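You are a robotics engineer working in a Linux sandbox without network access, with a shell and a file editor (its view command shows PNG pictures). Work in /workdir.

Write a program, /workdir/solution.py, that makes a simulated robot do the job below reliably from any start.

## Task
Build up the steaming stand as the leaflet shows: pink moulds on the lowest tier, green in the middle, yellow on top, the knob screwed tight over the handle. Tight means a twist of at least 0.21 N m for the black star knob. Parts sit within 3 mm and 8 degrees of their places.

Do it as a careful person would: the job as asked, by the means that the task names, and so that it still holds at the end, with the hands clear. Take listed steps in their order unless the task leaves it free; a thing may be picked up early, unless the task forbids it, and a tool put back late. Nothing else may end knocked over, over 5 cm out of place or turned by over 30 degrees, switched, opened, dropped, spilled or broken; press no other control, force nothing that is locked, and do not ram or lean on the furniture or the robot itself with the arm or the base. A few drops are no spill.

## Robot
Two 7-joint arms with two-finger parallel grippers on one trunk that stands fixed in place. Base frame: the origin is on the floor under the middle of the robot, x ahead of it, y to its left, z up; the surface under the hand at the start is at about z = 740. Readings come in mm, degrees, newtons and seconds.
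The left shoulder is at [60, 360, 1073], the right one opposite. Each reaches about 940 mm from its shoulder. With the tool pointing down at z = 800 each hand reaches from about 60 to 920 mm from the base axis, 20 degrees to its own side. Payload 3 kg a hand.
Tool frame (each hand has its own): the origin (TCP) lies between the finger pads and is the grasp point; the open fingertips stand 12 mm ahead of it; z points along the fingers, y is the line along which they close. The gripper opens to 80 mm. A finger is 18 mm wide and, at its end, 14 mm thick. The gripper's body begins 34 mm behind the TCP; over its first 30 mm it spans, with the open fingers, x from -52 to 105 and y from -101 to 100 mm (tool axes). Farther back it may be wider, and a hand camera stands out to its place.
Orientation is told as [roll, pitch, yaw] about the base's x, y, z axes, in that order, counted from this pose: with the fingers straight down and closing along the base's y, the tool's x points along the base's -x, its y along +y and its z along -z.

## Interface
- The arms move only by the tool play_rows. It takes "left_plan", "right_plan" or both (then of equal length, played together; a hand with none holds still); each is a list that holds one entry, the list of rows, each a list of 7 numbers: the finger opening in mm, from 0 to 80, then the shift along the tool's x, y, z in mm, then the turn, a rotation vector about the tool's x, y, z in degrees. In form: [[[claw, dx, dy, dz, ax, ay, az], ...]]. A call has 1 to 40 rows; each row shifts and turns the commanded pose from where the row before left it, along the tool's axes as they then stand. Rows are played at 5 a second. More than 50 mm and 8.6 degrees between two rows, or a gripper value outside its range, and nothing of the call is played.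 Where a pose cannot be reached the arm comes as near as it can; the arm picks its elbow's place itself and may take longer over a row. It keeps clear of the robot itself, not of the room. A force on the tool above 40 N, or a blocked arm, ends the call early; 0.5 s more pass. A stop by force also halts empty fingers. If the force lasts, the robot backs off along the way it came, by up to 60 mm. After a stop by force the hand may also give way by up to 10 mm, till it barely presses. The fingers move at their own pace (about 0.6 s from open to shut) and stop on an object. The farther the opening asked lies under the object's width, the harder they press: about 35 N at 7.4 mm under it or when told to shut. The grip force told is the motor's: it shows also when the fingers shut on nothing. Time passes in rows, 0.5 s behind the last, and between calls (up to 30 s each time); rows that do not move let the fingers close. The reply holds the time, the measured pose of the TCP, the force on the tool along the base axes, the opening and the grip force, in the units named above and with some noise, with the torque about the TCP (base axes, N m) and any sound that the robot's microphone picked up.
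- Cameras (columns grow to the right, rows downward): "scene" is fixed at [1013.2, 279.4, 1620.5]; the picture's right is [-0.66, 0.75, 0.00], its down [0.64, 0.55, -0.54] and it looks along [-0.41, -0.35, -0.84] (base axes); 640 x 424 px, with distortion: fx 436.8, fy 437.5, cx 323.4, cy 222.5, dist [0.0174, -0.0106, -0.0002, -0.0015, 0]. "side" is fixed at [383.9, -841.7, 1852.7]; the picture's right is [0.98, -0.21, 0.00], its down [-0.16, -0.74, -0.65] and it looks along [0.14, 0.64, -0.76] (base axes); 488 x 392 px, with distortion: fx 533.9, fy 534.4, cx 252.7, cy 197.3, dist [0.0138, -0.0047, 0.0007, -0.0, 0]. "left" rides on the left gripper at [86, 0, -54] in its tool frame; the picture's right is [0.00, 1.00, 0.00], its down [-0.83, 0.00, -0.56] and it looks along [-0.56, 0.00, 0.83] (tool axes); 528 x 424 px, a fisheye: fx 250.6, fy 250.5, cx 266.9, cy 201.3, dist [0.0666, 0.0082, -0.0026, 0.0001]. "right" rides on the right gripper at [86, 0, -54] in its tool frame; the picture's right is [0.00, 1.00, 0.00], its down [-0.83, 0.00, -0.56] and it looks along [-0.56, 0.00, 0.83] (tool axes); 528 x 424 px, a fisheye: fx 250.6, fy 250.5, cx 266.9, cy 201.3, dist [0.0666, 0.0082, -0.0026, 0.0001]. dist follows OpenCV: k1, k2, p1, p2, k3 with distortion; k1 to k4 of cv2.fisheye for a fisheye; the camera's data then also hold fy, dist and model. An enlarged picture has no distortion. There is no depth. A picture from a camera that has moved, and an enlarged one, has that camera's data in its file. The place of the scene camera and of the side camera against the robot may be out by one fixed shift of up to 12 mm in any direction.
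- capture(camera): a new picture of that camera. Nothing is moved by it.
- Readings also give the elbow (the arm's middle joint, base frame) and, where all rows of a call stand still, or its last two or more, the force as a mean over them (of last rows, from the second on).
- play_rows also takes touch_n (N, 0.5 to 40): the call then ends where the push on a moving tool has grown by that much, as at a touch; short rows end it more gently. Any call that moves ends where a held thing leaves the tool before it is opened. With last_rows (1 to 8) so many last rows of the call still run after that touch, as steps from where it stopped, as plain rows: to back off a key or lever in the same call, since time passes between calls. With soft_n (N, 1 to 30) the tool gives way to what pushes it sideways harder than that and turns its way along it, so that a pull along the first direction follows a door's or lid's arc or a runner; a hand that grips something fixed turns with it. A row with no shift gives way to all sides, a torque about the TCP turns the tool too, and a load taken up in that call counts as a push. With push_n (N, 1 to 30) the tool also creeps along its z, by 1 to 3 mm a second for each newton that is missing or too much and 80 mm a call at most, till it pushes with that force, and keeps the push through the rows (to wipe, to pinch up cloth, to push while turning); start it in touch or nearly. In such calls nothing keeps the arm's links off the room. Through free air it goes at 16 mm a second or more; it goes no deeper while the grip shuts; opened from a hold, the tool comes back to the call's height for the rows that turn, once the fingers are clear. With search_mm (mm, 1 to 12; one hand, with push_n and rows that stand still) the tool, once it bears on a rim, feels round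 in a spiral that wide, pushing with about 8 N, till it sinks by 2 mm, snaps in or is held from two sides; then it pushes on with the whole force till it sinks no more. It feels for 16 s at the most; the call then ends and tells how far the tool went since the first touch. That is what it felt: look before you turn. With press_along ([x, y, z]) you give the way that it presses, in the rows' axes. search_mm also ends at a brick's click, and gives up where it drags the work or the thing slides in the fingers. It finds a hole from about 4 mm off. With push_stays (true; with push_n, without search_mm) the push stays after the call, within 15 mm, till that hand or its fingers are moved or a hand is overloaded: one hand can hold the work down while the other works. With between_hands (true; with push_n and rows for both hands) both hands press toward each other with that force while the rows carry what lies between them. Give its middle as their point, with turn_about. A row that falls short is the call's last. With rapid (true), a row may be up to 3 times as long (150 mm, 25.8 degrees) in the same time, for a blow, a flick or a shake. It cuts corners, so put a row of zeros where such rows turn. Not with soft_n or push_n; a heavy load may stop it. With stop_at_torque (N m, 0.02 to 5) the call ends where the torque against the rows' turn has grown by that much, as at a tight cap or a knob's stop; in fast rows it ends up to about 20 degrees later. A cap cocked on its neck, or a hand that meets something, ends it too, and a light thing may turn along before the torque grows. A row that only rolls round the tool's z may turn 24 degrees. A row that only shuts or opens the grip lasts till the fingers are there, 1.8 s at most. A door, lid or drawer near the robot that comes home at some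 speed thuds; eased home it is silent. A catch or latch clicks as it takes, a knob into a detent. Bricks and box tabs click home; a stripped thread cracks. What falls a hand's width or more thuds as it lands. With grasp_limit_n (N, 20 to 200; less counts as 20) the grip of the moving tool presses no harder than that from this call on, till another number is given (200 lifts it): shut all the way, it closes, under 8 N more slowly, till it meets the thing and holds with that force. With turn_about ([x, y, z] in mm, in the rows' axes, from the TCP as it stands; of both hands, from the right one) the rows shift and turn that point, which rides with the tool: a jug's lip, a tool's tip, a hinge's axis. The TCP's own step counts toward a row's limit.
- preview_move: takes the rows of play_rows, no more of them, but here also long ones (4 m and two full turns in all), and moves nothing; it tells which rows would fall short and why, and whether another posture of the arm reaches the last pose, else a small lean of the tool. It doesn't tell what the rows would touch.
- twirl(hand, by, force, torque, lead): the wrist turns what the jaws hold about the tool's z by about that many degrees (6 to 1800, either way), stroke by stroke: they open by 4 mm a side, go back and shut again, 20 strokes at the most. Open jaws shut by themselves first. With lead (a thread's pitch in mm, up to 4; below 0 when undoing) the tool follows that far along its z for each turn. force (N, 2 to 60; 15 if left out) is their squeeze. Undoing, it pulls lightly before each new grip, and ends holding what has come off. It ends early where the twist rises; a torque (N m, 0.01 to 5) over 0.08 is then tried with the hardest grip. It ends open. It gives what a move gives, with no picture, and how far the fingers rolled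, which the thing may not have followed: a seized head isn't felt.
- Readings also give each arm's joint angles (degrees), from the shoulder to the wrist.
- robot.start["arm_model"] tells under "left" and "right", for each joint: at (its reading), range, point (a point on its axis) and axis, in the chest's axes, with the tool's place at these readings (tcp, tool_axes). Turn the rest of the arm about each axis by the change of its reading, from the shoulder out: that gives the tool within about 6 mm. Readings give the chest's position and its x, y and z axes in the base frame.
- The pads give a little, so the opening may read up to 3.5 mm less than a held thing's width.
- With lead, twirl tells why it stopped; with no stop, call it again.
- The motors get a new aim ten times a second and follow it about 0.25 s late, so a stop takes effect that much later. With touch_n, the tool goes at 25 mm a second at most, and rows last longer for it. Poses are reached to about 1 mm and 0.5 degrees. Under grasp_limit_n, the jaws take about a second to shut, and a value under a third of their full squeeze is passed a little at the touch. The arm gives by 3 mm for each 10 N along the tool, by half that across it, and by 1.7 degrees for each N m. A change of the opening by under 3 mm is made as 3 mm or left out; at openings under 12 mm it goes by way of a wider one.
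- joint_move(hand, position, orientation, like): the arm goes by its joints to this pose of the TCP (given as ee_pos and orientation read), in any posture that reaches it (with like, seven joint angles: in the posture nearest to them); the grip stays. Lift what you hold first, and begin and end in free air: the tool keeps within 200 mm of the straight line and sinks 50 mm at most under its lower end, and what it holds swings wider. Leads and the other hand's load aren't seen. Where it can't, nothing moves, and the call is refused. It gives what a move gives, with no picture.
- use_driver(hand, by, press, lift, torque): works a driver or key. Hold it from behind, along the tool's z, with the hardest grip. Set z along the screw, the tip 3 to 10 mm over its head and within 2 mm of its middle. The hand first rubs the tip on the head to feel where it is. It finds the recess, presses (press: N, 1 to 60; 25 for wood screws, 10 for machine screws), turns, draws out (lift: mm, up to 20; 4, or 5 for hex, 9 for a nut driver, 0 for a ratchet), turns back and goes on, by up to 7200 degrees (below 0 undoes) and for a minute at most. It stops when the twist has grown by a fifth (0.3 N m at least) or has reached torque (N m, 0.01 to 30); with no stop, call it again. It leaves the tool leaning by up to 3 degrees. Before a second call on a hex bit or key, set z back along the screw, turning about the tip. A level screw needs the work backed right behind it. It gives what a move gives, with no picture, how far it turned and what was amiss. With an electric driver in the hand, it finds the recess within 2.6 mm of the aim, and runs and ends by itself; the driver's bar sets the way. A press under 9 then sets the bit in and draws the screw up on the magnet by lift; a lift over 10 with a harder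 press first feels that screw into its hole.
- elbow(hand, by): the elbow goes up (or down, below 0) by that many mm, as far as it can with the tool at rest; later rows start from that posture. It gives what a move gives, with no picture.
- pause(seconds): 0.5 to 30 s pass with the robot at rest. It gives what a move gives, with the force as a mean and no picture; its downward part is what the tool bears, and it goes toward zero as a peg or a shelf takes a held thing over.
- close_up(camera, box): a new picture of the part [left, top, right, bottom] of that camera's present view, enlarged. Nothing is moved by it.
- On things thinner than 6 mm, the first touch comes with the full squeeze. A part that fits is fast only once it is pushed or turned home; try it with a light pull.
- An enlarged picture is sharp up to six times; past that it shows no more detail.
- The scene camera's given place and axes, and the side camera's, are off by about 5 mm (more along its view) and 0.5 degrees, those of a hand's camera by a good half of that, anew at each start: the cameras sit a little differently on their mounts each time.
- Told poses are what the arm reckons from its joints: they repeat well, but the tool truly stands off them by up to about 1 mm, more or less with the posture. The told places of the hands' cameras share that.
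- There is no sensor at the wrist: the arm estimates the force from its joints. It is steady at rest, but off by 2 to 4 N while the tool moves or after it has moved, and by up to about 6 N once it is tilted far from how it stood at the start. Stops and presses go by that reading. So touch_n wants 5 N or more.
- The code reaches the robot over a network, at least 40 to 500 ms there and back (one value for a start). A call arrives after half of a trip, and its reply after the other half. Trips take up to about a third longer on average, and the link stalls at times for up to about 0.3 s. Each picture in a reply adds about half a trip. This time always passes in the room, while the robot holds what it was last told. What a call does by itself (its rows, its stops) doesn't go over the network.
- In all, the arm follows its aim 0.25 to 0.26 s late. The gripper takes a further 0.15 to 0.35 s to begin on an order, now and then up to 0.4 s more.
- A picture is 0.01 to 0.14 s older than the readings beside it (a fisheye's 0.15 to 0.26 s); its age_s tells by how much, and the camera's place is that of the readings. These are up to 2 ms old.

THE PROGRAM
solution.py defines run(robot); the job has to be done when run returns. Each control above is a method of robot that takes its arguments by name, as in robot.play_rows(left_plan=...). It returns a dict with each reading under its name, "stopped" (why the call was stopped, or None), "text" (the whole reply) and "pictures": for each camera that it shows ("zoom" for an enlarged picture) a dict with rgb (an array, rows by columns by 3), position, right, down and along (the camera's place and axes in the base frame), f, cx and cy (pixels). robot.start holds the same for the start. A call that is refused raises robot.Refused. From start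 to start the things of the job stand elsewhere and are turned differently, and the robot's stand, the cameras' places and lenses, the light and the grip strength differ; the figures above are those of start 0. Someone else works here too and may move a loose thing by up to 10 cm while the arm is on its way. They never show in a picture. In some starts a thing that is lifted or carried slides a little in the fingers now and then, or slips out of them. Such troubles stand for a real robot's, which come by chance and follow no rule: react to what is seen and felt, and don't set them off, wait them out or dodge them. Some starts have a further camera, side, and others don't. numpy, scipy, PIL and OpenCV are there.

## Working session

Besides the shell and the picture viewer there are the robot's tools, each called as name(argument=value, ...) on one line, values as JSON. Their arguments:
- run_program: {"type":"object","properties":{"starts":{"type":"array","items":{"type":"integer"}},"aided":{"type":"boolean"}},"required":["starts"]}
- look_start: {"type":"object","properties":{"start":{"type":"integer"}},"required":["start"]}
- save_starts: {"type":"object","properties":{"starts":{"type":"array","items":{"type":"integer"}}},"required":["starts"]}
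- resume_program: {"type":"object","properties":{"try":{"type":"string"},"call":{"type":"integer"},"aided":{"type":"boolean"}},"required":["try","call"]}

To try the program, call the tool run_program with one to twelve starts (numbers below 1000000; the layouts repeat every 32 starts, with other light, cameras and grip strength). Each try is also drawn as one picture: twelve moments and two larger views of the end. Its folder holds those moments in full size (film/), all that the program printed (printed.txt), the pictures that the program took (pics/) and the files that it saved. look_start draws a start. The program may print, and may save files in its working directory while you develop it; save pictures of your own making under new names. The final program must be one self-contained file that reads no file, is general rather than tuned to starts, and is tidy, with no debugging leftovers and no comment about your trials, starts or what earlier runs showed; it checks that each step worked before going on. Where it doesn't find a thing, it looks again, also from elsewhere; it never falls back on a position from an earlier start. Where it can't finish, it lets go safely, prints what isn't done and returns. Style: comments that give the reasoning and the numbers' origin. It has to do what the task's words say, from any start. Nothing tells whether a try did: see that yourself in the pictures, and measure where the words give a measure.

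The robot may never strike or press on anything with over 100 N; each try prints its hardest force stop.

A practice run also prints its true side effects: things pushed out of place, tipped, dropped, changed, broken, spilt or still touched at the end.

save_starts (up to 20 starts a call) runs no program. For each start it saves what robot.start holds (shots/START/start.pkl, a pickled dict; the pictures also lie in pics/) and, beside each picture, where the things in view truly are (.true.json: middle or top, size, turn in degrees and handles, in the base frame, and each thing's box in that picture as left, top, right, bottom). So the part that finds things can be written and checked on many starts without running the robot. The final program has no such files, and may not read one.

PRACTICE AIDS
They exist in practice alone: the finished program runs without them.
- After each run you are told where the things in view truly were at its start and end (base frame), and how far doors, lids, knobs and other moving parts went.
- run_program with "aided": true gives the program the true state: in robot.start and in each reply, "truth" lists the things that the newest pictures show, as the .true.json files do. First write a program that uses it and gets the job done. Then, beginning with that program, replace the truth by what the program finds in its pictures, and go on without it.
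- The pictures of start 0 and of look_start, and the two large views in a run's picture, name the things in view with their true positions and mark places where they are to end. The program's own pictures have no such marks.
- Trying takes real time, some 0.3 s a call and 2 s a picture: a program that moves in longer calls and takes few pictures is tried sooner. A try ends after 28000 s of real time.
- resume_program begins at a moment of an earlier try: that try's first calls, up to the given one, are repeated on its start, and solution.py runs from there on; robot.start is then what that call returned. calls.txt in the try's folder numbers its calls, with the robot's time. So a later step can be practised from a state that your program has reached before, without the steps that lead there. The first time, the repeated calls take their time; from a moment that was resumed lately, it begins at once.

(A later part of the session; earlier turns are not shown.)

```bash
cd /workdir; cat dev/src/30_vision.py
```

```text
# ---------------------------------------------------------------------------------------------
# Seeing. Colour tells roughly where a part may be; its outline, laid over the picture's edges,
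# tells whether it is there and exactly how it stands.
# ---------------------------------------------------------------------------------------------
# A part's outline is rows of: point, direction of the edge, outward normal of the wall at that
# edge, and when the edge shows clearly: always, with the wall turned away, with it facing us, or
# with the line of sight grazing it.
ALWAYS, AWAY, FACING, GRAZING = range(4)


def loop(points, shows, hollow=False):
    """The outline rows of a closed level curve that runs counter-clockwise."""
    along = np.roll(points, -1, 0) - np.roll(points, 1, 0)
    along /= np.linalg.norm(along, axis=1, keepdims=True)
    return np.c_[points, along, np.cross(along, [0, 0, -1 if hollow else 1]), np.full(len(points), shows)]


def line(start, end, count, outward=(0, 0, 0), shows=ALWAYS):
    along = np.subtract(end, start) / np.linalg.norm(np.subtract(end, start))
    return np.c_[np.linspace(start, end, count), np.tile([*along, *outward, shows], (count, 1))]


def around(rows, count):
    """The rows, repeated evenly round the part's axis."""
    spins = [turn(z=360 * k / count).T for k in range(count)]
    return np.vstack([np.c_[rows[:, :3] @ s, rows[:, 3:6] @ s, rows[:, 6:9] @ s, rows[:, 9]] for s in spins])


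def wall(radius, bottom, top, count):
    """The sides of an upright cylinder."""
    return around(line((radius, 0, bottom + 1), (radius, 0, top - 1), count, (1, 0, 0), GRAZING), 60)


def square(width, z, count):
    return around(line((width / 2, -0.38 * width, z), (width / 2, 0.38 * width, z), count), 4)


def star(radius, z):
    """The knob's lobed outline, with a lobe along x; the valleys lie 7 % deeper."""
    points = circle(radius, z, 64)
    points[:, :2] *= 0.965 + 0.035 * np.cos(np.arange(64) * 2 * np.pi * KNOB_LOBES / 64)[:, None]
    return points


def outlines():
    # A ring is so thin that its upper and lower edges blur together where its wall is in sight.
    ring = np.vstack([loop(circle(RING_OUT, RING_H, 48, RINGS[0]), AWAY),
                      loop(circle(RING_IN, RING_H, 48, RINGS[0]), AWAY, hollow=True)])
    # The bar's edges are rounded, so that its outline runs 2 mm inside its faces.
    bar = [line((16, y, z), (51, y, z), 12, (0, np.sign(y), 0), shows) for y in (-HANDLE_W / 2, HANDLE_W / 2)
           for z, shows in ((HANDLE_H - 2, AWAY), (2, FACING))]
    bar += [line((HANDLE_L / 2, -6, z), (HANDLE_L / 2, 6, z), 8, (1, 0, 0), shows)
            for z, shows in ((HANDLE_H - 2, AWAY), (2, FACING))]
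    # Where the rounding begins, a second edge shows, which must not be taken for the bar's end.
    bar.append(line((HANDLE_L / 2 - 2.4, -6, HANDLE_H - 0.4), (HANDLE_L / 2 - 2.4, 6, HANDLE_H - 0.4), 8))
    return {
        "mould": np.vstack([loop(circle(MOULD_R, MOULD_H, 72), AWAY), wall(MOULD_R, MOULD_FOOT + 1, MOULD_H, 7),
                            loop(circle(MOULD_R, MOULD_FOOT + 1, 72), FACING)]),  # above a 1 mm chamfer
        "tier": np.vstack([around(ring[np.hypot(*ring[:, :2].T) > 27], 4), square(HOLE, HUB_H, 6),
                           loop(circle(HUB_R, HUB_H - 1, 24), AWAY)]),
        "post": np.vstack([loop(circle(STUD_R - 0.9, STUD_TOP, 32), ALWAYS), square(POST, POST_TOP, 8),
                           loop(circle(STUD_R, STUD_TOP - 1, 32), AWAY)]),
        "handle": np.vstack([around(np.vstack(bar), 2), square(HOLE - 0.3, HANDLE_H, 6),
                             loop(circle(HANDLE_R, HANDLE_H, 24), ALWAYS)]),
        "knob": np.vstack([loop(star(KNOB_R - 2, KNOB_H), ALWAYS), loop(star(KNOB_R, KNOB_H - 2.2), ALWAYS),
                           loop(star(KNOB_R, KNOB_COLLAR), FACING), loop(circle(STUD_R, KNOB_H, 24), ALWAYS)]),
    }


OUTLINES = outlines()


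def chroma(rgb):
    """Red against green, and yellow against blue: logarithms of ratios, which shadows leave alone."""
    tone = np.log(cv2.GaussianBlur(rgb.astype(np.float32), (0, 0), 0.8) + 6)
    return np.dstack([tone[..., 0] - tone[..., 1], tone[..., :2].mean(2) - tone[..., 2]])


def sample(image, pixels):
    pixels = pixels.astype(np.float32)
    return cv2.remap(image, pixels[..., 0], pixels[..., 1], cv2.INTER_LINEAR, borderMode=cv2.BORDER_REPLICATE)


def level_grid(low, high, z, step):
    x, y = np.meshgrid(*[np.arange(a, b + 1e-6, step) for a, b in zip(low, high)], indexing="ij")
    return np.dstack([x, y, np.full_like(x, z)])


class View:
    """A picture of a hand's camera, with the hand as it stood."""
    # Each material's bearing in the plane of chroma(), seen from the table's brown: middle and
    # half width. The steel parts and the black knob are both grey.
    HUES = {"pink": (-35, 32), "green": (172, 24), "yellow": (96, 24), "grey": (235, 24), "wood": (22, 38)}

    def __init__(self, picture, hand):
        self.picture, self.hand, self.rgb = picture, hand, picture["rgb"]
        self.told = (picture["position"] - np.array([0, 0, hand.bias]),
                     np.stack([picture[k] for k in ("right", "down", "along")], 1))
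        self.tool = hand.pose[:3].copy(), hand.axes.copy(), hand.width
        tone = np.log(cv2.GaussianBlur(self.rgb.astype(np.float32), (0, 0), 1.0) + 12)
        # Parts differ from their background more surely in colour than in brightness.
        self.tone = 2 * tone - tone.mean(2, keepdims=True)
        self.slopes = np.gradient(self.tone, axis=(1, 0))
        tint = chroma(self.rgb) - hand.brown
        self.strength = ((np.hypot(tint[..., 0], tint[..., 1]) - 0.07) / 0.07).clip(0, 1)
        self.hue = np.degrees(np.arctan2(tint[..., 1], tint[..., 0]))
        # The noodles' coils look like a mould's rim, so edges inside a mould's colour do not count.
        brush = cv2.getStructuringElement(cv2.MORPH_ELLIPSE, (5, 5))
        self.noodles = np.max([cv2.erode(cv2.dilate(self.cover(c), brush), brush, iterations=4) for c in COLOURS], 0)

    def camera(self, mount=None):
        mount = self.hand.mount if mount is None else mount
        return self.told[0] + self.told[1] @ mount[:3], self.told[1] @ turn(*mount[3:])

    @property
    def eye(self):
        return self.camera()[0]

    def project(self, points, mount=None):
        eye, axes = self.camera(mount)
        local = (points - eye) @ axes
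        picture, off = self.picture, np.hypot(local[..., 0], local[..., 1]) + 1e-9
        if picture.get("model") == "fisheye":
            angle = np.arctan2(off, local[..., 2])
            scale = angle * np.polyval([*picture["dist"][::-1], 1], angle ** 2) / off
        else:
            scale = 1 / local[..., 2].clip(1e-3)
        focal = picture["f"], picture.get("fy", picture["f"])
        return local[..., :2] * scale[..., None] * focal + (picture["cx"], picture["cy"])

    def shows(self, points, things=()):
        """Which points lie in the picture, hidden neither by the hand nor by the things."""
        eye, axes = self.camera()
        pixels, rays = self.project(points), eye - points
        length = np.linalg.norm(rays, axis=-1)
        seen = (pixels > 4).all(-1) & (pixels < np.array(self.rgb.shape[1::-1]) - 5).all(-1)
        seen &= -rays @ axes[:, 2] > 0.52 * length  # the fisheye's circle ends 60 degrees out
        at, tool, width = self.tool
        start, inverse = (points - at) @ tool, 1 / (rays @ tool + 1e-9)
        for low, high in hand_boxes(width)[[0, *range(-6, 0)]]:
            enter, leave = (low - start) * inverse, (high - start) * inverse
            seen &= np.minimum(enter, leave).max(-1).clip(0.02) > np.maximum(enter, leave).min(-1)
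        for thing in things:
            start, way = (points - thing.at) @ thing.axes, rays @ thing.axes + 1e-9
            # Rings and the stand's foot are so flat that they hide next to nothing.
            for x, y, radius, bottom, top in (row for row in SOLIDS[thing.kind] if row[4] - row[3] > FOOT_H + 1):
                first, last = np.sort([(z - start[..., 2]) / way[..., 2] for z in (bottom, top)], 0).clip(0, 1)
                off, level = start[..., :2] - (x, y), way[..., :2]
                nearest = (-(off * level).sum(-1) / (level ** 2).sum(-1)).clip(first, last)
                through = np.linalg.norm(off + nearest[..., None] * level, axis=-1) < radius - 0.3
                seen &= ~(through & ((last - first) * length > 2))
        return seen

    def cover(self, material):
        """How surely each pixel shows that material, 0 to 1; with None, anything but the table."""
        if material is None:
            return self.strength
        middle, half = self.HUES[material]
        return (self.strength * ((half - np.abs(wrap(self.hue - middle))) / 8 + 0.5).clip(0, 1)).astype(np.float32)

    def outline(self, things, others=None):
        """The things' edges that show from here: points and directions. With others, hidden ones are left out."""
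        rows = [np.c_[t.points(o[:, :3]), o[:, 3:6] @ t.axes.T, o[:, 6:9] @ t.axes.T, o[:, 9]]
                for t in things for o in [OUTLINES[t.kind]]]
        rows = np.vstack(rows)
        rays = self.eye - rows[:, :3]
        facing = (rays * rows[:, 6:9]).sum(1) / np.linalg.norm(rays, axis=1)
        grazing = abs(facing) < 0.053 * np.linalg.norm(np.cross(rays, rows[:, 3:6]), axis=1) / np.linalg.norm(rays, axis=1)
        rows = rows[np.choose(rows[:, 9].astype(int), [True, facing < 0.04, facing > 0.1, grazing])]
        if others is not None:
            # The cylinders that stand for a handle or a knob are too coarse to tell what they hide of it.
            rows = rows[self.shows(rows[:, :3], [*others, *(t for t in things if t.kind not in ("handle", "knob"))])]
        return rows[:, :3], rows[:, 3:6]

    def edges(self, points, along, reach):
        """Searches across the outline for edges that run like it, up to reach pixels away.

        Returns the points' pixels and normals, and for steps along each normal the offset and
        the weight of an edge (0 where there is none).
        """
        pixels = self.project(points)
        run = self.project(points + 0.05 * along) - pixels
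        normals = run[:, ::-1] * (1, -1) / np.linalg.norm(run, axis=1, keepdims=True)
        steps = np.arange(-2 * int(reach) - 3, 2 * int(reach) + 4) / 2
        track = pixels[:, None] + normals[:, None] * steps[:, None]
        dx, dy = (sample(slope, track) for slope in self.slopes)
        nx, ny = normals[:, 0, None, None], normals[:, 1, None, None]
        across, askew = np.linalg.norm(dx * nx + dy * ny, axis=2), np.linalg.norm(dx * ny - dy * nx, axis=2)
        across = cv2.GaussianBlur(across, (5, 1), 1.0)
        before, here, after = across[:, :-2], across[:, 1:-1], across[:, 2:]
        # 0.012 per pixel is about what the pictures' grain reaches.
        peak = (here > before) & (here >= after) & (here > 0.012) & (here > 1.7 * askew[:, 1:-1])
        peak &= sample(self.noodles, track[:, 1:-1]) < 0.5
        offsets = steps[1:-1] + 0.25 * (after - before) / np.where(peak, 2 * here - before - after, np.inf)
        return pixels, normals, offsets, peak * here / (here + 0.03)


def shifted(things, pivot, shift, spin):
    return [t.moved(pivot + shift + spin @ (t.at - pivot), spin @ t.axes) for t in things]


def sweep(view, things, reach, turns):
    """Slides and turns the things, as one, over the table; returns them where their outline fits best."""
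    step, middle = 1.25, things[0].at
    points, _ = view.outline(things)
    z = np.median(points[:, 2])

    def flat(points):
        return (view.eye + (points - view.eye) * ((z - view.eye[2]) / (points[:, 2:] - view.eye[2])))[:, :2]

    size = int(np.linalg.norm(flat(points) - middle[:2], axis=1).max() / step) + 8
    slide = int(reach / step)
    half = (size + slide) * step
    tone = sample(view.tone, view.project(level_grid(middle[:2] - half, middle[:2] + half, z, step)))
    dx, dy = np.gradient(tone, axis=(0, 1))
    # Doubled angles make an edge count the same whichever side is the brighter.
    field = np.dstack([(dx * dx - dy * dy).sum(2), (2 * dx * dy).sum(2)])
    field = cv2.GaussianBlur(field / ((dx * dx + dy * dy).sum(2, keepdims=True) + 0.04 ** 2), (0, 0), 0.8)
    best = (-np.inf, things)
    for angle in turns:
        turned = shifted(things, middle, 0, turn(z=angle))
        points, along = view.outline(turned)
        run = flat(points + along) - flat(points)
        double = 2 * np.arctan2(run[:, 1], run[:, 0])
        cells = np.round((flat(points) - middle[:2]) / step).astype(int).clip(-size, size) + size
        pattern = np.zeros((2 * size + 1, 2 * size + 1, 2), np.float32)
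        np.add.at(pattern, tuple(cells.T), -np.c_[np.cos(double), np.sin(double)] / len(points))
        scores = cv2.matchTemplate(field, pattern, cv2.TM_CCORR)
        if scores.max() > best[0]:
            cell = np.array(np.unravel_index(scores.argmax(), scores.shape))
            best = (scores.max(), shifted(turned, middle, np.r_[(cell - slide) * step, 0], np.eye(3)))
    return best[1]


@dataclass
class Fit:
    """Where the things are, which share of their outline has an edge under it, and how much of it is in sight."""
    things: list
    match: float = 0.0
    sight: float = 0.0
    pairs: tuple = ()  # the matched points in the first thing's axes, their pixels and their normals

    @property
    def thing(self):
        return self.things[0]


def fit(view, things, spread, others=(), bearing=0.0, play=0.45):
    """Moves the things, as one, onto the picture's edges.

    spread tells how far off they may be: along x, y, z and about x, y, z, with x at that bearing.
    An edge matches within a pixel or within play, by default what the parts' sizes are good to.
    """
    spread, basis, moved = np.array(spread, float) + 1e-3, turn(z=bearing), np.zeros(6)
    trials = np.random.default_rng(0).uniform(-1, 1, (2500, 6))
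    trials[0] = 0
    # First a search among many trial poses, which neighbouring edges cannot lead astray; then
    # least squares on the nearest edges.
    for share, scale in ((1, 0), (0.5, 0), (0.25, 0), (0, 3), (0, 2), (0, 1.4), (0, 1), (0, 1)):
        points, along = view.outline(things, others)
        if len(points) < 12:
            return Fit(things)
        pivot = things[0].points(OUTLINES[things[0].kind][:, :3].mean(0))
        ways = [np.tile(axis, (len(points), 1)) for axis in basis.T]
        ways += [np.radians(np.cross(axis, points - pivot)) for axis in basis.T]
        flow = np.stack([view.project(points + 0.1 * way) - view.project(points) for way in ways], -1) * 10 * spread
        reach = min(share * np.abs(flow).sum(2).max() / 1.5, 120) + 2 * scale + 2
        pixels, normals, offsets, weights = view.edges(points, along, reach)
        local = (points - things[0].at) @ things[0].axes
        gain = (flow * normals[..., None]).sum(1)
        if share:
            moves = share * gain @ trials.T
            blur = max(0.22 * moves.std(), 0.8) * 2
            ramp = np.arange(-int(2 * blur), int(2 * blur) + 1)
            padded = np.pad(weights, ((0, 0), (ramp[-1], ramp[-1])))
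            near = np.max([padded[:, k:k + weights.shape[1]] * np.exp(-0.5 * (r / blur) ** 2)
                           for k, r in enumerate(ramp)], 0)
            cells = np.round(2 * moves + weights.shape[1] // 2).astype(int).clip(0, weights.shape[1] - 1)
            scores = np.take_along_axis(near, cells, 1).mean(0) - 0.01 * ((moved + share * trials) ** 2).sum(1)
            change = share * trials[scores.argmax()]
        else:
            nearest = (weights / (1 + (offsets / scale) ** 2)).argmax(1)[:, None]
            offset, weight = (np.take_along_axis(a, nearest, 1)[:, 0] for a in (offsets, weights))
            trust = weight / (1 + (offset / scale) ** 2)
            change = np.linalg.solve(gain.T @ (trust[:, None] * gain) + 4 * np.eye(6),
                                     gain.T @ (trust * offset) - 4 * moved)
        moved += change
        change *= spread
        things = shifted(things, pivot, basis @ change[:3], turn(*basis @ change[3:]))
    pixel = np.linalg.norm(pivot - view.eye) / view.picture["f"]
    hit = (weight > 0) & (np.abs(offset) < max(1.0, play / pixel))
    return Fit(things, hit.mean(), len(points) / len(view.outline(things)[0]),
               (local[hit], (pixels + offset[:, None] * normals)[hit], normals[hit]))


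def solve_mount(sightings, height):
    """How a camera truly sits on its hand, from views of one tier at a known height.

    Returns the mount, how much too high the arm tells its own place, and the largest
    disagreement that is left between the views.
    """
    first = sightings[0][1].thing

    def misses(x):
        mount, slips = x[:6], x[10:].reshape(-1, 3)
        # The mount is off by some 4 mm and 0.3 degrees, each told pose by a quarter of a millimetre.
        rows = [mount / (4, 4, 6, 0.3, 0.3, 0.3), [(x[8] - height) / 1.5], slips.ravel() / 0.25]
        for (view, found), slip in zip(sightings, slips):
            local, pixels, normals = found.pairs
            yaw = x[9] + 90 * np.round((found.thing.yaw - x[9]) / 90)
            points = x[6:9] + slip + local @ turn(z=yaw).T
            rows.append(((view.project(points, mount) - pixels) * normals).sum(1) / 2)
        return np.concatenate(rows)

    x = least_squares(misses, np.r_[np.zeros(6), first.at, first.yaw, np.zeros(3 * len(sightings))]).x
    return x[:6], x[8] - height, np.abs(x[10:]).max()


# How each part is searched for: its material, the height and radius of its patch of colour, how
# much of that patch it fills at least, how far it may lie from the patch's middle, and its turns.
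LOOKS = {
    "mould": (None, 20, 24, 0.55, 12, [0]),
    "tier": ("grey", 3, 76, 0.16, 36, range(0, 90, 4)),
    "handle": ("wood", 12, 48, 0.08, 30, range(0, 180, 5)),
    "knob": ("grey", 18, 13, 0.45, 10, range(0, 45, 9)),
}
# The least share of a part's outline that must match. The true part gives 0.7 or more.
SURE = {"mould": 0.45, "tier": 0.58, "handle": 0.55, "knob": 0.55, "post": 0.5, "stand": 0.62}


def patches(view, material, z, radius, fill, known, count):
    """The middles of the best patches of that material on bare table, outside the known things."""
    step = 3.0
    grid = level_grid(view.eye[:2] - 390, view.eye[:2] + 390, z, step)
    rays = view.eye - grid
    # Seen more than 55 degrees from above, parts hide each other and their outlines flatten.
    free = view.shows(grid, known) & (np.hypot(rays[..., 0], rays[..., 1]) < 1.43 * rays[..., 2])
    cover = sample(view.cover(material), view.project(grid)) * free

    def total(image, reach):
        ticks = np.arange(-int(reach / step), int(reach / step) + 1) * step
        disc = (np.hypot(*np.meshgrid(ticks, ticks)) <= reach).astype(np.float32)
        return cv2.filter2D(image.astype(np.float32), -1, disc, borderType=cv2.BORDER_CONSTANT), disc.sum()

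    inside, area = total(cover, radius)
    (near, near_area), (far, far_area) = total(cover, radius + 14), total(cover, radius + 26)
    score, middles = inside / area - 0.7 * (far - near) / (far_area - near_area), []
    score[(grid[..., :2] < WORKSPACE[0]).any(2) | (grid[..., :2] > WORKSPACE[1]).any(2)] = -1
    while len(middles) < count and score.max() > fill:
        middles.append(grid[np.unravel_index(score.argmax(), score.shape)])
        score[np.linalg.norm(grid - middles[-1], axis=2) < 1.3 * radius + 10] = -1
    return middles


def tinted(view, thing, others=()):
    """The share of the thing's top that shows its own colour."""
    rim, _ = view.outline([thing], others)
    if thing.kind == "tier":
        top = thing.points(np.vstack([circle((RING_IN + RING_OUT) / 2, RING_H, 12, ring) for ring in RINGS]))
    else:
        middle = thing.points([0, 0, OUTLINES[thing.kind][0, 2]])
        top = middle + 0.7 * (rim - middle)
    top = top[view.shows(top, others)]
    cover = view.cover(thing.colour or LOOKS[thing.kind][0])
    return sample(cover, view.project(top)[None]).mean() if len(top) else 0.0


def find_near(view, guess, reach, others=()):
    """The part as it lies within reach of the guess, or None."""
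    turns = LOOKS[guess.kind][-1]
    found = fit(view, sweep(view, [guess], reach, turns), (3, 3, 0, 0, 0, 5 * (len(turns) > 1)), others)
    sure = found.sight > 0.45 and found.match > SURE[guess.kind] and tinted(view, found.thing, others) > 0.4
    return found.thing if sure else None


def fit_askew(view, mould, reach, others):
    """The best fit of a mould that may lean by up to 25 degrees, as when it is caught on something."""
    middle = mould.points([0, 0, MOULD_H])
    starts = [shifted([mould], middle, 0, turn(*lean)) for lean in circle(17, 0, 6)] + [sweep(view, [mould], reach, [0])]
    return max((fit(view, start, (5, 5, 5, 10, 10, 0), others, play=0.6) for start in starts), key=lambda f: f.match)


def find_askew(view, guess, reach, others):
    """A mould that may be caught on its ring, as an upright one at the guess's height; or None."""
    found = fit_askew(view, guess, reach, others)
    if found.sight < 0.45 or found.match < SURE["mould"] or tinted(view, found.thing, others) < 0.4:
        return None
    # One picture tells the line of sight to its top far better than the distance.
    ray = found.thing.points([0, 0, MOULD_H]) - view.eye
    top = view.eye + ray * (guess.at[2] + MOULD_H - view.eye[2]) / ray[2]
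    return guess.moved(top - (0, 0, MOULD_H))


def seated(view, mould, others, level_tier):
    """Whether the mould lies in its ring, as far as this picture shows it."""
    found = fit(view, [mould], (3, 3, 0, 0, 0, 0), others, play=0.6)
    if found.sight < 0.45:
        return True
    # An empty ring has much the same outline; only the colour tells them apart.
    tint, off = tinted(view, found.thing, others), np.linalg.norm(found.thing.at - mould.at)
    log("seated", mould.colour, found.match, found.sight, tint, off)
    if found.match < SURE["mould"] or tint < 0.4 or off > 2.6:
        return False
    return not level_tier or found.match > 0.7 or fit_askew(view, mould, 8, others).match < found.match + 0.2


def spot(view, kind, colour, count, known):
    """Up to count parts of that kind and colour that lie upright on the table and are not yet known."""
    material, height, radius, fill, reach, _ = LOOKS[kind]
    found = []
    for middle in patches(view, colour or material, TABLE + height, radius, fill, known, count + 5):
        guess, closer = Thing(kind, np.r_[middle[:2], TABLE], colour=colour), view
        if len(found) == count or overlaps(guess, known + found):
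            continue
        if kind in ("handle", "knob"):  # other things look much like these unless they are enlarged
            closer = view.hand.look(circle(radius + reach, middle[2], 12, middle))
        thing = find_near(closer, guess, reach, known)
        if thing and not overlaps(thing, known + found):
            found.append(thing)
    return found


def overlaps(thing, others):
    """Whether the thing's middle lies within one of the others."""
    return any((np.hypot(*(c[:, :2] - thing.at[:2]).T) < c[:, 2]).any() for c in map(Thing.cylinders, others))
```

```bash
cd /workdir; sed -n 1,340p dev/src/40_job.py
```

```text
# ---------------------------------------------------------------------------------------------
# The job.
# ---------------------------------------------------------------------------------------------
@dataclass
class Grasp:
    """How a kind of part is taken."""
    width: float        # between the pads
    opening: float      # of the fingers while they come and go
    floor: float        # height on the part that the fingertips stay above
    tilts: dict         # the tilts to choose from, each with what it costs against the best
    twists: tuple       # turns of the part against the hand
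    period: float       # turn after which the part may be taken the same way again
    seat_period: float  # and after which it fits its place again
    windows: tuple = ()       # points on the held part through which the stud can be seen
    rough_twists: tuple = ()  # further turns, which the shutting fingers undo in part


GRASPS = {
    # Leaning away from the post gives the hand room there, and the arm a longer reach.
    "mould": Grasp(2 * MOULD_R, 64, MOULD_FOOT + 2.5, {35: 0, 25: 1, 45: 2, 53: 4, 12: 6, 0: 7}, (0,), 10, 10),
    # At about 50 degrees the post rises between the palm and the camera, so that a tier can be
    # carried all the way down it.
    "tier": Grasp(2 * HUB_R, 40, HUB_H - 22, {50: 0, 53: 0.5, 35: 2, 10: 2}, tuple(range(0, 90, 10)), 90, 90,
                  np.c_[RINGS, np.zeros(4)]),
    "handle": Grasp(2 * HANDLE_R, 56, 2.5, {35: 0, 25: 1, 12: 2, 0: 2, 45: 3}, (0, -12, 12), 180, 90,
                    [(x, y, 0) for x in (-40, 40) for y in (-27, 27)], (-30, 30, -45, 45)),
    # The wrist can only screw about the tool's z, so the knob goes on with the hand upright.
    # With a lobe toward each pad the knob lies firmest between them.
    "knob": Grasp(1.9 * KNOB_R, 46, 8.0, {0: 0}, (0,), 45, 15, circle(70, 0, 72)),
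}
HOVER = 55.0  # above a grip: the fingertips then clear everything on the table
TOUCH = 7.0   # the force reading wanders by up to 4 N on the move
# A loose tier that is knocked, or forced over, can throw its moulds out of their rings. So parts
# come down the last 3 mm at 3 mm a second, and are let go just as they lie in their places.
LANDING, GENTLE = 3.0, 0.6
CAUGHT = 5.0  # by this much a mould lies higher when it is caught askew on its ring
TIGHT = 0.26  # N m: the 0.21 that is asked for, and the 0.05 that its measurement may be off
PATIENCE = 6  # setbacks in a row before the job is given up
ATTEMPTS = 48  # in all, three for each part


def grips(kind, rough=False):
    """The ways to hold such a part: the part in tool axes, and the cost of each way.

    Rough ways only serve to move it about on the table: with any tilt, askew, or 7 mm short of
    the pads' middle, which lengthens the arm's reach by as much.
    """
    grasp, ways = GRASPS[kind], []
    for tilt, cost in ({20: 2, 35: 2, 48: 2, **grasp.tilts} if rough else grasp.tilts).items():
        axes = tool_axes(np.array([0, 0, 0, 0, tilt]))
        # The part's axis runs through the pads' middle, 3 mm ahead of the TCP; their lowest
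        # corner lies 9 mm from there along both x and z.
        height = grasp.floor + 9 * (abs(axes[2, 0]) + abs(axes[2, 2]))
        for twist in grasp.twists + grasp.rough_twists * rough:
            for short in (0, 7) if rough and tilt > 40 else (0,):
                held = Thing(kind, (0, 0, 3) + axes.T @ (short, 0, -height), axes.T @ turn(z=twist))
                ways.append((held, cost + 0.5 * short + 0.05 * abs(twist) * (kind == "handle")))
    return ways


class Job:
    def __init__(self, robot):
        self.robot = robot
        self.hands = [Hand(robot, "right"), Hand(robot, "left")]
        # The post with its foot, its fixed tier, then each part as it is put on. Until the stand
        # is found, they are kept at the origin.
        self.stand = [Thing("post", np.array([0, 0, TABLE])), Thing("tier", np.array([0, 0, TABLE + LOWEST_TIER]))]
        self.loose = []     # the parts that lie about
        self.span = None    # of the parts on the table: least y, greatest y, greatest x
        self.tried = []     # the grips that were chosen since a part last went on: side and held part
        self.setbacks = 0   # since then

    # ----- What is known of the table -----

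    def needed(self):
        """How many of each part are still off the stand."""
        counts = {("tier", ""): 3, **{("mould", colour): 4 for colour in COLOURS}, ("handle", ""): 1, ("knob", ""): 1}
        return {key: n - sum((t.kind, t.colour) == key for t in self.stand) for key, n in counts.items()}

    def missing(self):
        counts = {key: n - sum((t.kind, t.colour) == key for t in self.loose) for key, n in self.needed().items()}
        return {key: n for key, n in counts.items() if n > 0}

    def others(self, *but):
        return [thing for thing in self.stand + self.loose if thing not in but]

    def obstacles(self, *but):
        rows = [thing.cylinders() for thing in self.others(*but)]
        if self.span is None:  # until the table is surveyed, anything low may be anywhere
            return np.vstack(rows + [[600, 0, 2000, TABLE, TABLE + 70]])
        # Other people's things stand around the parts' patch; a cylinder this wide acts as a wall.
        right, left, far, wide = *self.span, 1e4
        return np.vstack(rows + [[600, right - 110 - wide, wide, TABLE, TABLE + 40],
                                 [600, left + 110 + wide, wide, TABLE, TABLE + 70],
                                 [far + 90 + wide, 0, wide, TABLE, TABLE + 120]])

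    def top(self):
        """The highest tier so far, with the moulds in it."""
        first = max(k for k, thing in enumerate(self.stand) if thing.kind == "tier")
        return [thing for thing in self.stand[first:] if thing.kind in ("tier", "mould")]

    def follow(self, part, seen):
        """Moves the stand to where one of its parts is now seen."""
        pivot, shift, angle = part.at, (seen.at - part.at) * (1, 1, 0), wrap(seen.yaw - part.yaw)
        # Only the fixed tier tells the post's turn well: a loose one has 7 degrees of play on it,
        # and the post's own top is too small. Their small turns are not passed on.
        if part is self.stand[1] or np.linalg.norm(shift) > 5 or abs(angle) > 7:
            turning = self.stand
        else:
            turning = self.top() if part.kind == "tier" else []
        for thing in self.stand:
            moved, = shifted([thing], pivot, shift, turn(z=angle * (thing in turning)))
            thing.at, thing.axes = moved.at, moved.axes

    # ----- Looking -----

    def use(self, hand):
        """Clears the way for this hand by sending the other to rest."""
        for other in self.hands:
            if other is not hand and np.linalg.norm(other.pose[:3] - other.rest[:3]) > 20:
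                self.park(other)

    def park(self, hand):
        if not hand.go(hand.rest[None], np.zeros(1), self.obstacles()):
            raise Blocked(f"the {hand.side} arm finds no way to its resting place")

    def face(self, hand, point, distance=330, yaw=None, tilt=25):
        self.use(hand)
        return hand.face(np.array(point, float), distance, self.obstacles(), hand.pose[3] if yaw is None else yaw, tilt)

    def views(self, near=None):
        """Pictures of the table from above, one place after another; with near, the nearest first."""
        places = [(820, -170), (480, -190), (480, 170), (820, 170), (650, 300), (400, 0), (650, -350), (860, 0),
                  (650, 0), (330, -300), (330, 300), (820, -380), (820, 330)]
        if near is not None:
            places = sorted([tuple(near[:2])] + places, key=lambda place: np.linalg.norm(place - near[:2]))
        # Each further search looks from a little elsewhere, and from another side.
        aside = turn(z=137 * self.setbacks) @ (50 * (self.setbacks > 1), 0, 0)
        for x, y in places:
            for hand in sorted(self.hands, key=lambda hand: -hand.sign * y):
                yaw = 180 - hand.sign * np.interp(x, (500, 750), (30, 190)) + aside[1]
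                if self.face(hand, aside + (x, y, TABLE), yaw=yaw):
                    yield hand.look()
                    break

    def review(self, view):
        """Brings up to date what is known of the loose parts in this picture."""
        for thing in list(self.loose):
            others, ray = self.others(thing), view.eye - thing.at
            if np.hypot(*ray[:2]) < ray[2] and view.shows(view.outline([thing])[0], others).mean() > 0.9:
                found = find_near(view, thing, 8, others)
                if found:
                    thing.at, thing.axes = found.at, found.axes
                elif tinted(view, thing, others) < 0.5:
                    self.loose.remove(thing)
        if self.setbacks:
            self.recount(view)
        for (kind, colour), count in self.missing().items():
            self.loose += spot(view, kind, colour, count, self.others())

    def recount(self, view):
        """Looks for the next part on the stand itself, where a step that went wrong may have left it."""
        kind, colour = self.next_part()
        ray = view.eye - self.top()[0].at
        if (kind, colour) not in self.missing() or np.hypot(*ray[:2]) > 0.8 * ray[2]:
            return
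        view = view.hand.look(np.vstack([circle(95, self.top()[0].at[2], 12, self.stand[0].at),
                                         self.stand[0].points([[0, 0, STUD_TOP + 30]])]))
        for seat in self.seats(kind, colour):
            if kind == "mould":
                found = find_askew(view, seat.moved(seat.at + (0, 0, CAUGHT)), 30, self.others())
                if found and not overlaps(found, self.top()[1:] + self.loose):
                    self.loose.append(found)
                continue
            # A tier or the handle may also hang on the post's shoulder, the knob anywhere on its thread.
            for height in (0, 4, THREAD) if kind == "knob" else (0, TABLE + POST_TOP - seat.at[2]):
                found = find_near(view, seat.moved(seat.at + (0, 0, height)), 4, self.others())
                if found and np.hypot(*(found.at - seat.at)[:2]) < 2.8:
                    (self.loose if height or kind == "knob" else self.stand).append(found)
                    return

    def survey(self, near=None):
        """Looks about until every part that is off the stand is known."""
        for view in self.views(near):
            self.review(view)
            if not self.missing():
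                break
        rows = np.vstack([thing.at for thing in self.others()])
        span = rows[:, 1].min(), rows[:, 1].max(), rows[:, 0].max()
        self.span = span if self.span is None else (min(span[0], self.span[0]), *np.maximum(span, self.span)[1:])

    def fit_stand(self, view, top, others=()):
        """Fits the top tier with its moulds. These have a millimetre of play, and a loose tier rocks."""
        rock = 0 if self.top()[0] is self.stand[1] else 2
        return fit(view, top, (4, 4, 0, rock, rock, 4), others, play=1.2)

    def see_stand(self, view, more=()):
        """Finds the top tier close to where it was last seen, behind the further things that may hide it."""
        top = self.top()
        for reach in (0, 10):
            found = self.fit_stand(view, sweep(view, top, reach, [0]), self.others(*top) + list(more))
            if found.sight > 0.15 and found.match > SURE["stand"]:
                return self.follow(top[0], found.thing)
        raise Blocked("the stand is no longer where it was seen")

    def search_stand(self, view):
        """Looks for the stand anywhere in the picture; False if it is not there."""
        top, best = self.top(), Fit([])
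        for middle in patches(view, None, (TABLE + top[0].at[2]) / 2, 60, 0.4, [], 4):
            guess = shifted(top, top[0].at, (middle - top[0].at) * (1, 1, 0), np.eye(3))
            found = self.fit_stand(view, sweep(view, guess, 60, range(-44, 45, 4)))
            best = max(best, found, key=lambda each: each.match * each.sight)
        if best.match < 0.45:
            return False
        # Shifted by one ring, half of the outline still fits; so most of it has to be in sight.
        found = self.fit_stand(view.hand.look(circle(100, top[0].at[2] + 10, 12, best.thing.at)), best.things)
        if found.sight < 0.65 or found.match < SURE["stand"]:
            return False
        self.follow(top[0], found.thing)
        return True

    def find_stand(self):
        if not any(map(self.search_stand, self.views(self.stand[0].at if self.stand[0].at[0] else None))):
            raise Blocked("the stand cannot be found")

    def inspect(self):
        """Checks a full tier from two sides, as a mould that is caught askew can look seated from one."""
        tier, *moulds = self.top()
        hands = sorted(self.hands, key=lambda hand: np.linalg.norm(hand.pose[:3] - tier.at))
        for tilt in (45, 0):
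            hand = next((hand for hand in hands if self.face(hand, tier.at, 260, tilt=tilt)), None)
            if not hand:
                raise Blocked("neither camera can be brought over the stand")
            view = hand.look(circle(95, tier.at[2] + 10, 12, tier.at))
            self.see_stand(view)
            for mould in moulds:
                self.check_mould(view, mould)

    def check_mould(self, view, mould):
        """Counts a mould that does not sit in its ring as loose again."""
        if not seated(view, mould, self.others(mould), level_tier=len(self.top()) == 5):
            self.stand.remove(mould)
            self.loose.append(mould.moved(mould.at + (0, 0, CAUGHT)))
            raise Blocked(f"a {mould.name} does not sit in its ring")

    def calibrate(self, hand):
        """Finds how the hand's camera truly sits, by viewing the lowest tier from all sides."""
        for _ in range(3):
            sightings = []
            for yaw, tilt, distance in ((10, 0, 270), (100, 25, 330), (200, 0, 270), (200, 45, 250)):
                tier = self.stand[1]
                if not self.face(hand, tier.at, distance, 180 - hand.sign * yaw, tilt):
                    continue
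                view = hand.look(circle(95, tier.at[2], 12, tier.at))
                found = fit(view, sweep(view, [tier], 16, (-4, 0, 4)), (3, 3, 8, 1, 1, 3), self.stand[:1])
                if found.match < SURE["tier"]:
                    self.find_stand()
                    break
                sightings.append((view, found))
            if len(sightings) >= 3:
                mount, bias, discord = solve_mount(sightings, TABLE + LOWEST_TIER)
                if discord < 1.0:  # more means that the stand was moved between the views
                    hand.mount, hand.bias = mount, bias
                    hand.pose[2] -= bias
                    return
        raise Blocked(f"the {hand.side} camera cannot be calibrated")

    # ----- Choosing -----

    def best_marks(self, hand, ways, place, period, obstacles):
        """For each way to hold a part, the mark of the best pose that has it at that place."""
        sets = [hand.poses_for(held, place, period) for held, _ in ways]
        marks = hand.rate(np.vstack(sets), GRASPS[place.kind].opening, obstacles)
        return np.array([m.max(initial=-np.inf) for m in np.split(marks, np.cumsum([len(s) for s in sets])[:-1])])

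    def options(self, things, seats, ways):
        """The marks for taking each thing to each seat, by [thing, seat, hand, way to hold it]."""
        grasp = GRASPS[things[0].kind]
        takes = np.array([[self.best_marks(hand, ways, thing, grasp.period, self.obstacles(thing))
                           for hand in self.hands] for thing in things])[:, None]
        puts = np.array([[self.best_marks(hand, ways, seat, grasp.seat_period, self.obstacles())
                          for hand in self.hands] for seat in seats])[None]
        # After a setback the same hand with the same tilt is a worse bet.
        tries = np.array([[sum(side == hand.side and np.allclose(old.axes[:, 2], held.axes[:, 2])
                               for side, old in self.tried) for held, _ in ways] for hand in self.hands])
        return np.minimum(takes, puts) + 0.2 * (takes + puts) - [cost for _, cost in ways] - 3 * tries

    def choose(self, things, seats, rough=False):
        """The next thing, seat, hand and grip, such that the other things can still reach the other seats."""
        if not seats:
            return None
        ways = grips(things[0].kind, rough)
        marks = self.options(things, seats, ways)
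        best = marks.max((2, 3)).clip(-100)
        pairs = [pair for pair in zip(*linear_sum_assignment(-best))
                 if best[pair] > -100 and (rough or self.balances(seats[pair[1]]))]
        if not pairs:
            return None
        # The hardest pair goes first, while the tier is still empty around its seat.
        pair = min(pairs, key=lambda pair: best[pair])
        hand, way = np.unravel_index(marks[pair].argmax(), marks[pair].shape)
        return things[pair[0]], seats[pair[1]], self.hands[hand], ways[way][0]

    def balances(self, seat):
        """A loose tier tips under one mould, or two side by side; so its second goes opposite the first."""
        tier, *moulds = self.top()
        return tier is self.stand[1] or len(moulds) != 1 or np.linalg.norm(seat.at - moulds[0].at) > 100

    def free_places(self, thing):
        """Places on the table with room for the thing and the fingers, the roomiest near the middle first."""
        grid = level_grid((360, -300), (760, 300), TABLE, 20).reshape(-1, 3)
        size = np.abs(thing.cylinders()[:, :2] - thing.at[:2]).max() * 1.42 + thing.cylinders()[:, 2].max()
        room = clearance(grid[:, None], size, self.obstacles(thing))
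        room = np.minimum(room, np.linalg.norm(grid - self.stand[0].at, axis=1) - 190)  # room for the palm
        marks = np.where(room > 12, room.clip(None, 60) - 0.08 * np.linalg.norm(grid[:, :2] - (540, 0), axis=1), -np.inf)
        places = []
        while len(places) < 5 and np.isfinite(marks.max()):
            places.append(Thing(thing.kind, grid[marks.argmax()], colour=thing.colour))
            marks[np.linalg.norm(grid - places[-1].at, axis=1) < 70] = -np.inf
        return places

    def seats(self, kind, colour):
        """The places on the stand where the next part of that kind may go."""
        post, (tier, *moulds) = self.stand[0], self.top()
        if kind == "mould":
            seats = [Thing(kind, at, colour=colour) for at in tier.points(SEATS)]
            return [seat for seat in seats if not overlaps(seat, moulds + self.loose)]
        height = tier.at[2] + HUB_H + HANDLE_H * (kind == "knob")
        return [Thing(kind, np.r_[post.at[:2], height], post.axes)]

    # ----- Taking and putting down -----

    def approach(self, hand, held, place, period, height, *but):
        """Travels to that height above the best pose that has the held part at that place."""
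        poses = hand.poses_for(held, place, period)
        marks = hand.rate(poses, GRASPS[place.kind].opening, self.obstacles(*but))
        marks -= 0.01 * np.abs(poses[:, 3] - hand.pose[3])
        if not hand.go(raised(poses, height), marks, self.obstacles(), poses):
```

```bash
cd /workdir; sed -n 340,667p dev/src/40_job.py
```

```text
        if not hand.go(raised(poses, height), marks, self.obstacles(), poses):
            raise Blocked(f"the {hand.side} arm finds no way with the {place.name}")

    def pick(self, hand, thing, held):
        grasp = GRASPS[thing.kind]
        self.tried.append((hand.side, held))
        self.use(hand)
        hand.claw = grasp.opening
        self.approach(hand, held, thing, grasp.period, HOVER, thing)
        reach = np.abs(OUTLINES[thing.kind][:, :2]).max() + 14
        view = hand.look(np.vstack([circle(reach, z, 12, thing.at) for z in (thing.at[2], thing.at[2] + 26)]))
        caught = thing.kind == "mould" and thing.at[2] > TABLE
        found = (find_askew if caught else find_near)(view, thing, 12, self.others(thing))
        if not found:
            self.loose.remove(thing)
            raise Blocked(f"the {thing.name} is no longer where it was seen")
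        thing.at, thing.axes = found.at, found.axes
        pose = hand.nearest(hand.poses_for(held, thing, grasp.period))
        hand.move(raised(pose, HOVER - 15))
        if hand.move(pose, touch_n=TOUCH):
            raise Blocked(f"the fingers met something on their way down to the {thing.name}")
        hand.grip(0)
        self.loose.remove(thing)
        if not -4.5 < hand.width - grasp.width < 3:  # the pads give by up to 3.5 mm
            raise Blocked(f"the fingers shut to {hand.width:.0f} mm, not on the {thing.name}")
        hand.hold(thing)
        hand.held.at[1] = 0  # the fingers have centred it

    def see_held(self, hand, view=None):
        """Measures how the part sits in the fingers, in which it may have slid or swung."""
        part = hand.carried()
        view = view or hand.look(part.points(OUTLINES[part.kind][:, :3]))
        slid, swung = (fit(view, [part], spread, (), hand.pose[3]) for spread in ((4, 1, 8, 1, 1.5, 4), (10, 1, 14, 1, 25, 8)))
        found = swung if swung.match > slid.match + 0.12 else slid
        if found.match < SURE[part.kind]:
            raise Blocked(f"the {part.name} does not sit in the fingers as it should")
        hand.hold(found.thing)

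    def release(self, hand, height=HOVER):
        """Opens the fingers and lifts them clear; returns the part as it was let go."""
        part = hand.carried()
        hand.held = None
        hand.grip(GRASPS[part.kind].opening)
        hand.move(raised(hand.pose, height))
        return part

    def set_down(self, hand, places):
        """Puts the held part on the table, at the first of the places that the hand can reach."""
        for place in places:
            if np.isfinite(self.best_marks(hand, [(hand.held, 0)], place, 15, self.obstacles())[0]):
                self.approach(hand, hand.held, place, 15, HOVER)
                hand.move(raised(hand.nearest(hand.poses_for(hand.held, place, 15)), -1), touch_n=TOUCH)
                part = self.release(hand)
                self.loose.append(place.moved(axes=turn(z=part.yaw)))
                return
        raise Blocked(f"there is no room to put down the {hand.held.name}")

    # ----- Putting on -----

    def seat_mould(self, hand, seat):
        """Brings the held mould just over its ring, measuring both anew before each move, and lets it in."""
        tier = self.top()[0]
        ring = (seat.at - tier.at) @ tier.axes
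        self.approach(hand, hand.held, seat, 10, 45)
        for _ in range(5):
            view = hand.look(np.vstack([circle(80, tier.at[2], 12, tier.at),
                                        hand.carried().points(circle(36, MOULD_H, 12))]))
            self.see_held(hand, view)
            self.see_stand(view, [hand.carried()])
            seat.at = tier.points(ring)
            off = hand.carried().at - seat.at
            log("mould off", off)
            pose = hand.nearest(hand.poses_for(hand.held, seat, 10))
            # The foot has a millimetre of play in the ring.
            if off[2] < MOULD_FOOT + 4 and np.hypot(*off[:2]) < 1.1:
                break
            hand.move(raised(pose, MOULD_FOOT + 1), touch_n=TOUCH)
        else:
            raise Blocked(f"the {seat.name} cannot be brought over its ring")
        hand.move(raised(pose, LANDING), touch_n=TOUCH)
        # The held mould's rounded rim makes it seem 0.7 mm lower than it is.
        hand.move(raised(pose, -1.0), step=GENTLE, touch_n=TOUCH)
        log("mould end", hand.carried().at - seat.at)
        self.release(hand)
        view = hand.look(circle(95, tier.at[2] + 10, 12, tier.at))
        self.see_stand(view, [seat])
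        self.stand.append(seat.moved(tier.points(ring)))
        self.check_mould(view, self.stand[-1])

    def see_post(self, hand):
        post = self.stand[0]
        view = hand.look(np.vstack([circle(12, post.at[2] + z, 8, post.at) for z in (POST_TOP, STUD_TOP)]))
        # The two hands' cameras may disagree by 5 mm.
        fits = [fit(view, start, (4, 4, 0, 0, 0, 4), self.others(post)) for start in ([post], sweep(view, [post], 9, [0]))]
        found = max(fits, key=lambda each: each.match)
        if found.match < SURE["post"]:
            raise Blocked("the post is no longer where it was seen")
        self.follow(post, found.thing)

    def line_up(self, hand):
        """Brings the held part's hole just over the stud; returns the pose that has it in its place."""
        kind, post = hand.held.kind, self.stand[0]
        grasp, seat = GRASPS[kind], self.seats(kind, "")[0]
        above = TABLE + STUD_TOP + 12 - seat.at[2]
        poses = hand.poses_for(hand.held, seat, grasp.seat_period)
        # First the hand stands aside, so that its camera sees the stud through a ring or past the part.
        aside = raised(poses, above)
        for pose in aside:
            eye = pose[:3] + tool_axes(pose) @ hand.eye
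            windows = hand.carried(pose).points(grasp.windows)
            ray = windows[np.linalg.norm(windows - eye, axis=1).argmin()] - eye
            pose[:2] += post.at[:2] - (eye + ray * (TABLE + STUD_TOP - eye[2]) / ray[2])[:2]
        marks = np.minimum(*(hand.rate(these, grasp.opening, self.obstacles()) for these in (poses, aside)))
        if not hand.go(aside, marks - 0.01 * np.abs(poses[:, 3] - hand.pose[3]), self.obstacles(), poses):
            raise Blocked(f"the {hand.side} arm finds no way to the post with the {kind}")
        self.see_held(hand)
        self.see_post(hand)
        pose = hand.nearest(hand.poses_for(hand.held, self.seats(kind, "")[0], grasp.seat_period))
        hand.move(raised(pose, above), raised(pose, above - 8))
        return pose

    def lower(self, hand, stop, enough):
        """Takes the held part down over the post to `stop` above its place, or at least to `enough`."""
        for _ in range(3):
            pose = self.line_up(hand)
            # The holes leave half a millimetre of play. Where the part comes to bear on the stud or on
            # the post's shoulder instead, it is rubbed there in growing circles until it drops in.
            for radius in (0, 0.7, 1.3, 1.9):
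                if radius:
                    hand.rub(radius)
                hand.move(raised(pose, stop), touch_n=TOUCH)
                log("left", radius, hand.pose[2] - pose[2])
                if hand.pose[2] < pose[2] + enough:
                    return
            hand.move(raised(hand.pose, TABLE + STUD_TOP + 12 - hand.carried().at[2]))
        raise Blocked(f"the {hand.held.name} does not go down the post")

    def confirm(self, hand, part):
        """Looks whether the part that was just let go sits at its height on the post."""
        seat = self.seats(part.kind, "")[0].moved(axes=turn(z=part.yaw))
        view = hand.look(seat.points(1.2 * OUTLINES[part.kind][:, :3]))
        found = fit(view, [seat], (4, 4, 4, 2, 2, 8), self.others())
        log("on", found.match, found.thing.at - seat.at, found.thing.lean, wrap(found.thing.yaw - self.stand[0].yaw, 90))
        if found.match < SURE[part.kind] or found.thing.at[2] > seat.at[2] + 2.8:
            raise Blocked(f"the {part.name} does not sit on the post")
        self.stand.append(seat.moved(np.r_[found.thing.at[:2], seat.at[2]], turn(z=found.thing.yaw)))

    def slide_on(self, hand):
        """Puts the held tier or handle on the square post."""
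        self.lower(hand, LANDING, 8)  # it may have slid 5 mm down in the fingers
        hand.move(raised(hand.pose, -2 * LANDING), step=GENTLE, touch_n=TOUCH)
        log("slid", hand.carried().at - self.seats(hand.held.kind, "")[0].at)
        self.confirm(hand, self.release(hand, TABLE + STUD_TOP + 30 - hand.pose[2]))

    def stroke(self, hand):
        """Turns the knob as far as the wrist goes and lets it go; True if it is then tight."""
        # The stand is loose. Pressed on the table with 15 N it takes 0.4 N m before it turns along,
        # which also keeps the thread from harm; from 25 N on the pads would slide down the knob.
        push = dict(push_n=15, push_stays=True)
        sweep_left = max(hand.roll_room()[0] - 35, 0)
        seated = hand.play(np.vstack([still(3), rolls(sweep_left)]), stop_at_torque=0.3, **push)
        if seated:  # from here the twist grows by 0.014 N m a degree
            hand.play(np.vstack([still(4), rolls(6, 3)]), **push)
            twist = hand.mean_twist(**push)
        hand.ease()
        hand.grip(GRASPS["knob"].opening)
        if not seated:
            return False
        # The same roll with open fingers tells how much of that reading was the wrist's own friction.
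        hand.play(rolls(-16))
        free = hand.mean_twist()
        log("twist", twist, free)
        return twist - free > TIGHT

    def screw_on(self, hand):
        """Screws the held knob down, stroke by stroke, until it is tight."""
        if np.hypot(*(hand.carried().at - self.stand[0].at)[:2]) > STUD_R:  # else it is on its thread already
            self.lower(hand, 0, THREAD + 4)
        pose, lowest = hand.pose.copy(), hand.pose[2] - hand.carried().at[2] + self.seats("knob", "")[0].at[2]
        in_hand, hand.held = hand.held, None
        for _ in range(16):  # the thread takes nine or ten strokes
            if self.stroke(hand):
                break
            pose[2] = max(pose[2] - PITCH * (pose[3] - hand.pose[3]) / 360, lowest)
            # Going back by whole lobes keeps the same firm grip.
            hand.play(rolls(-45 * ((hand.roll_room()[1] - 15) // 45)))
            pose[3] = hand.pose[3]
            hand.move(pose)
            hand.grip(0)
            if abs(hand.width - GRASPS["knob"].width) > 4:
                raise Blocked("the knob is no longer between the fingers")
        else:
            raise Blocked("the knob does not get tight")
        knob = in_hand.moved(axes=hand.axes @ in_hand.axes)
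        hand.move(raised(hand.pose, 40))
        self.confirm(hand, knob)

    # ----- The whole job -----

    def next_part(self):
        """The kind and colour of the part that the leaflet puts on next."""
        tiers = sum(thing.kind == "tier" for thing in self.stand)
        if len(self.top()) < 5:
            return "mould", COLOURS[tiers - 1]
        return "tier" if tiers < 3 else "handle" if self.needed()["handle", ""] else "knob", ""

    def fetch(self, kind, colour):
        """Takes a part of that kind in a grip that can put it on; returns the hand and the seat."""
        things = [thing for thing in self.loose if (thing.kind, thing.colour) == (kind, colour)]
        if not things:
            raise Blocked(f"no {Thing(kind, np.zeros(3), colour=colour).name} can be found")
        plan = self.choose(things, self.seats(kind, colour))
        if not plan:
            # Bring the part to a better place or, failing that, a neighbour that is in the way.
            nearest = sorted(self.loose, key=lambda other: np.linalg.norm(other.at - things[0].at))[1:3]
            any(self.relay(thing) for thing in things + nearest)
            things = [thing for thing in self.loose if thing.name == things[0].name]
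            plan = self.choose(things, self.seats(kind, colour))
        if not plan:
            raise Blocked(f"no grip can put the {things[0].name} on")
        thing, seat, hand, held = plan
        self.pick(hand, thing, held)
        return hand, seat

    def relay(self, thing):
        """Moves the thing to a roomy place within reach of both hands; False if it cannot be taken."""
        plan = self.choose([thing], self.free_places(thing), rough=True)
        if plan:
            _, place, hand, held = plan
            self.pick(hand, thing, held)
            self.set_down(hand, [place])
            self.tried.pop()
        return bool(plan)

    def crowded(self, thing):
        """Whether the thing lies on the stand, or so close that the wide palm cannot get at it once that has grown."""
        distance = np.hypot(*(thing.at - self.stand[0].at)[:2])
        if not 100 < distance < 230:
            return STUD_R < distance <= 100
        level = COLOURS.index(thing.colour) if thing.colour else 1 if thing.kind == "tier" else 2
        tier = self.stand[1].moved(self.stand[1].at + (0, 0, level * HUB_H))
        grown = [self.stand[0], tier] + [Thing("mould", at) for at in tier.points(SEATS)]
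        obstacles, ways = np.vstack([part.cylinders() for part in grown]), grips(thing.kind)
        marks = [self.best_marks(hand, ways, thing, GRASPS[thing.kind].period, obstacles) for hand in self.hands]
        return np.max(marks) < 11

    def advance(self):
        """Puts the next part on."""
        for thing in list(self.loose):
            if self.crowded(thing):
                self.relay(thing)
        kind, colour = self.next_part()
        hand, seat = self.fetch(kind, colour)
        if kind == "mould":
            self.seat_mould(hand, seat)
        elif kind == "knob":
            self.screw_on(hand)
        else:
            self.slide_on(hand)

    def free_hands(self):
        """Lifts the hands above the post, and puts down what they hold."""
        for hand in self.hands:
            if not hand.held and hand.claw == 0:
                hand.grip(min(hand.width + 16, 80))
            if hand.pose[2] < TABLE + STUD_TOP + 50:
                hand.move(np.r_[hand.pose[:2], TABLE + STUD_TOP + 60, hand.pose[3:]])
            if hand.held:
                self.search_stand(hand.look())
                self.set_down(hand, self.free_places(hand.carried()))
            hand.claw = 80.0

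    def take_stock(self):
        """Finds the stand and every part that is not yet on it."""
        if self.setbacks or not any(self.search_stand(View(hand.lens, hand)) for hand in self.hands):
            self.find_stand()
        for hand in self.hands[::-1]:
            if not hand.mount.any():
                self.calibrate(hand)
        self.survey(self.stand[0].at if self.span else None)

    def build(self):
        """Puts on part after part; returns what stopped it for good, or None when all are on."""
        for _ in range(ATTEMPTS):
            try:
                if self.setbacks:
                    self.free_hands()
                if self.setbacks or not self.span:
                    self.take_stock()
                if len(self.top()) == 5:
                    self.inspect()
                if not any(self.needed().values()):
                    return None
                self.advance()
                self.setbacks, self.tried = 0, []
            except (Blocked, self.robot.Refused) as reason:
                print(f"Setback: {reason}.")
                self.setbacks += 1
                if self.setbacks > PATIENCE:
                    return reason
        return "parts keep coming off again"

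    def leave(self):
        """Takes both hands, empty, clear of the stand."""
        for _ in range(2):
            try:
                self.free_hands()
                for hand in self.hands:
                    self.park(hand)
                return
            except (Blocked, self.robot.Refused) as reason:
                print(f"Setback: {reason}.")


def log(*a):
    pass


def run(robot):
    job = Job(robot)
    reason = job.build()
    job.leave()
    if reason:
        left = ", ".join(f"{count} x {colour} {kind}".replace("  ", " ")
                         for (kind, colour), count in job.needed().items() if count)
        print(f"Not done, because {reason}. Still to go on: {left}.")
    else:
        print("Done: all parts are on the stand, and the knob is tight.")
```

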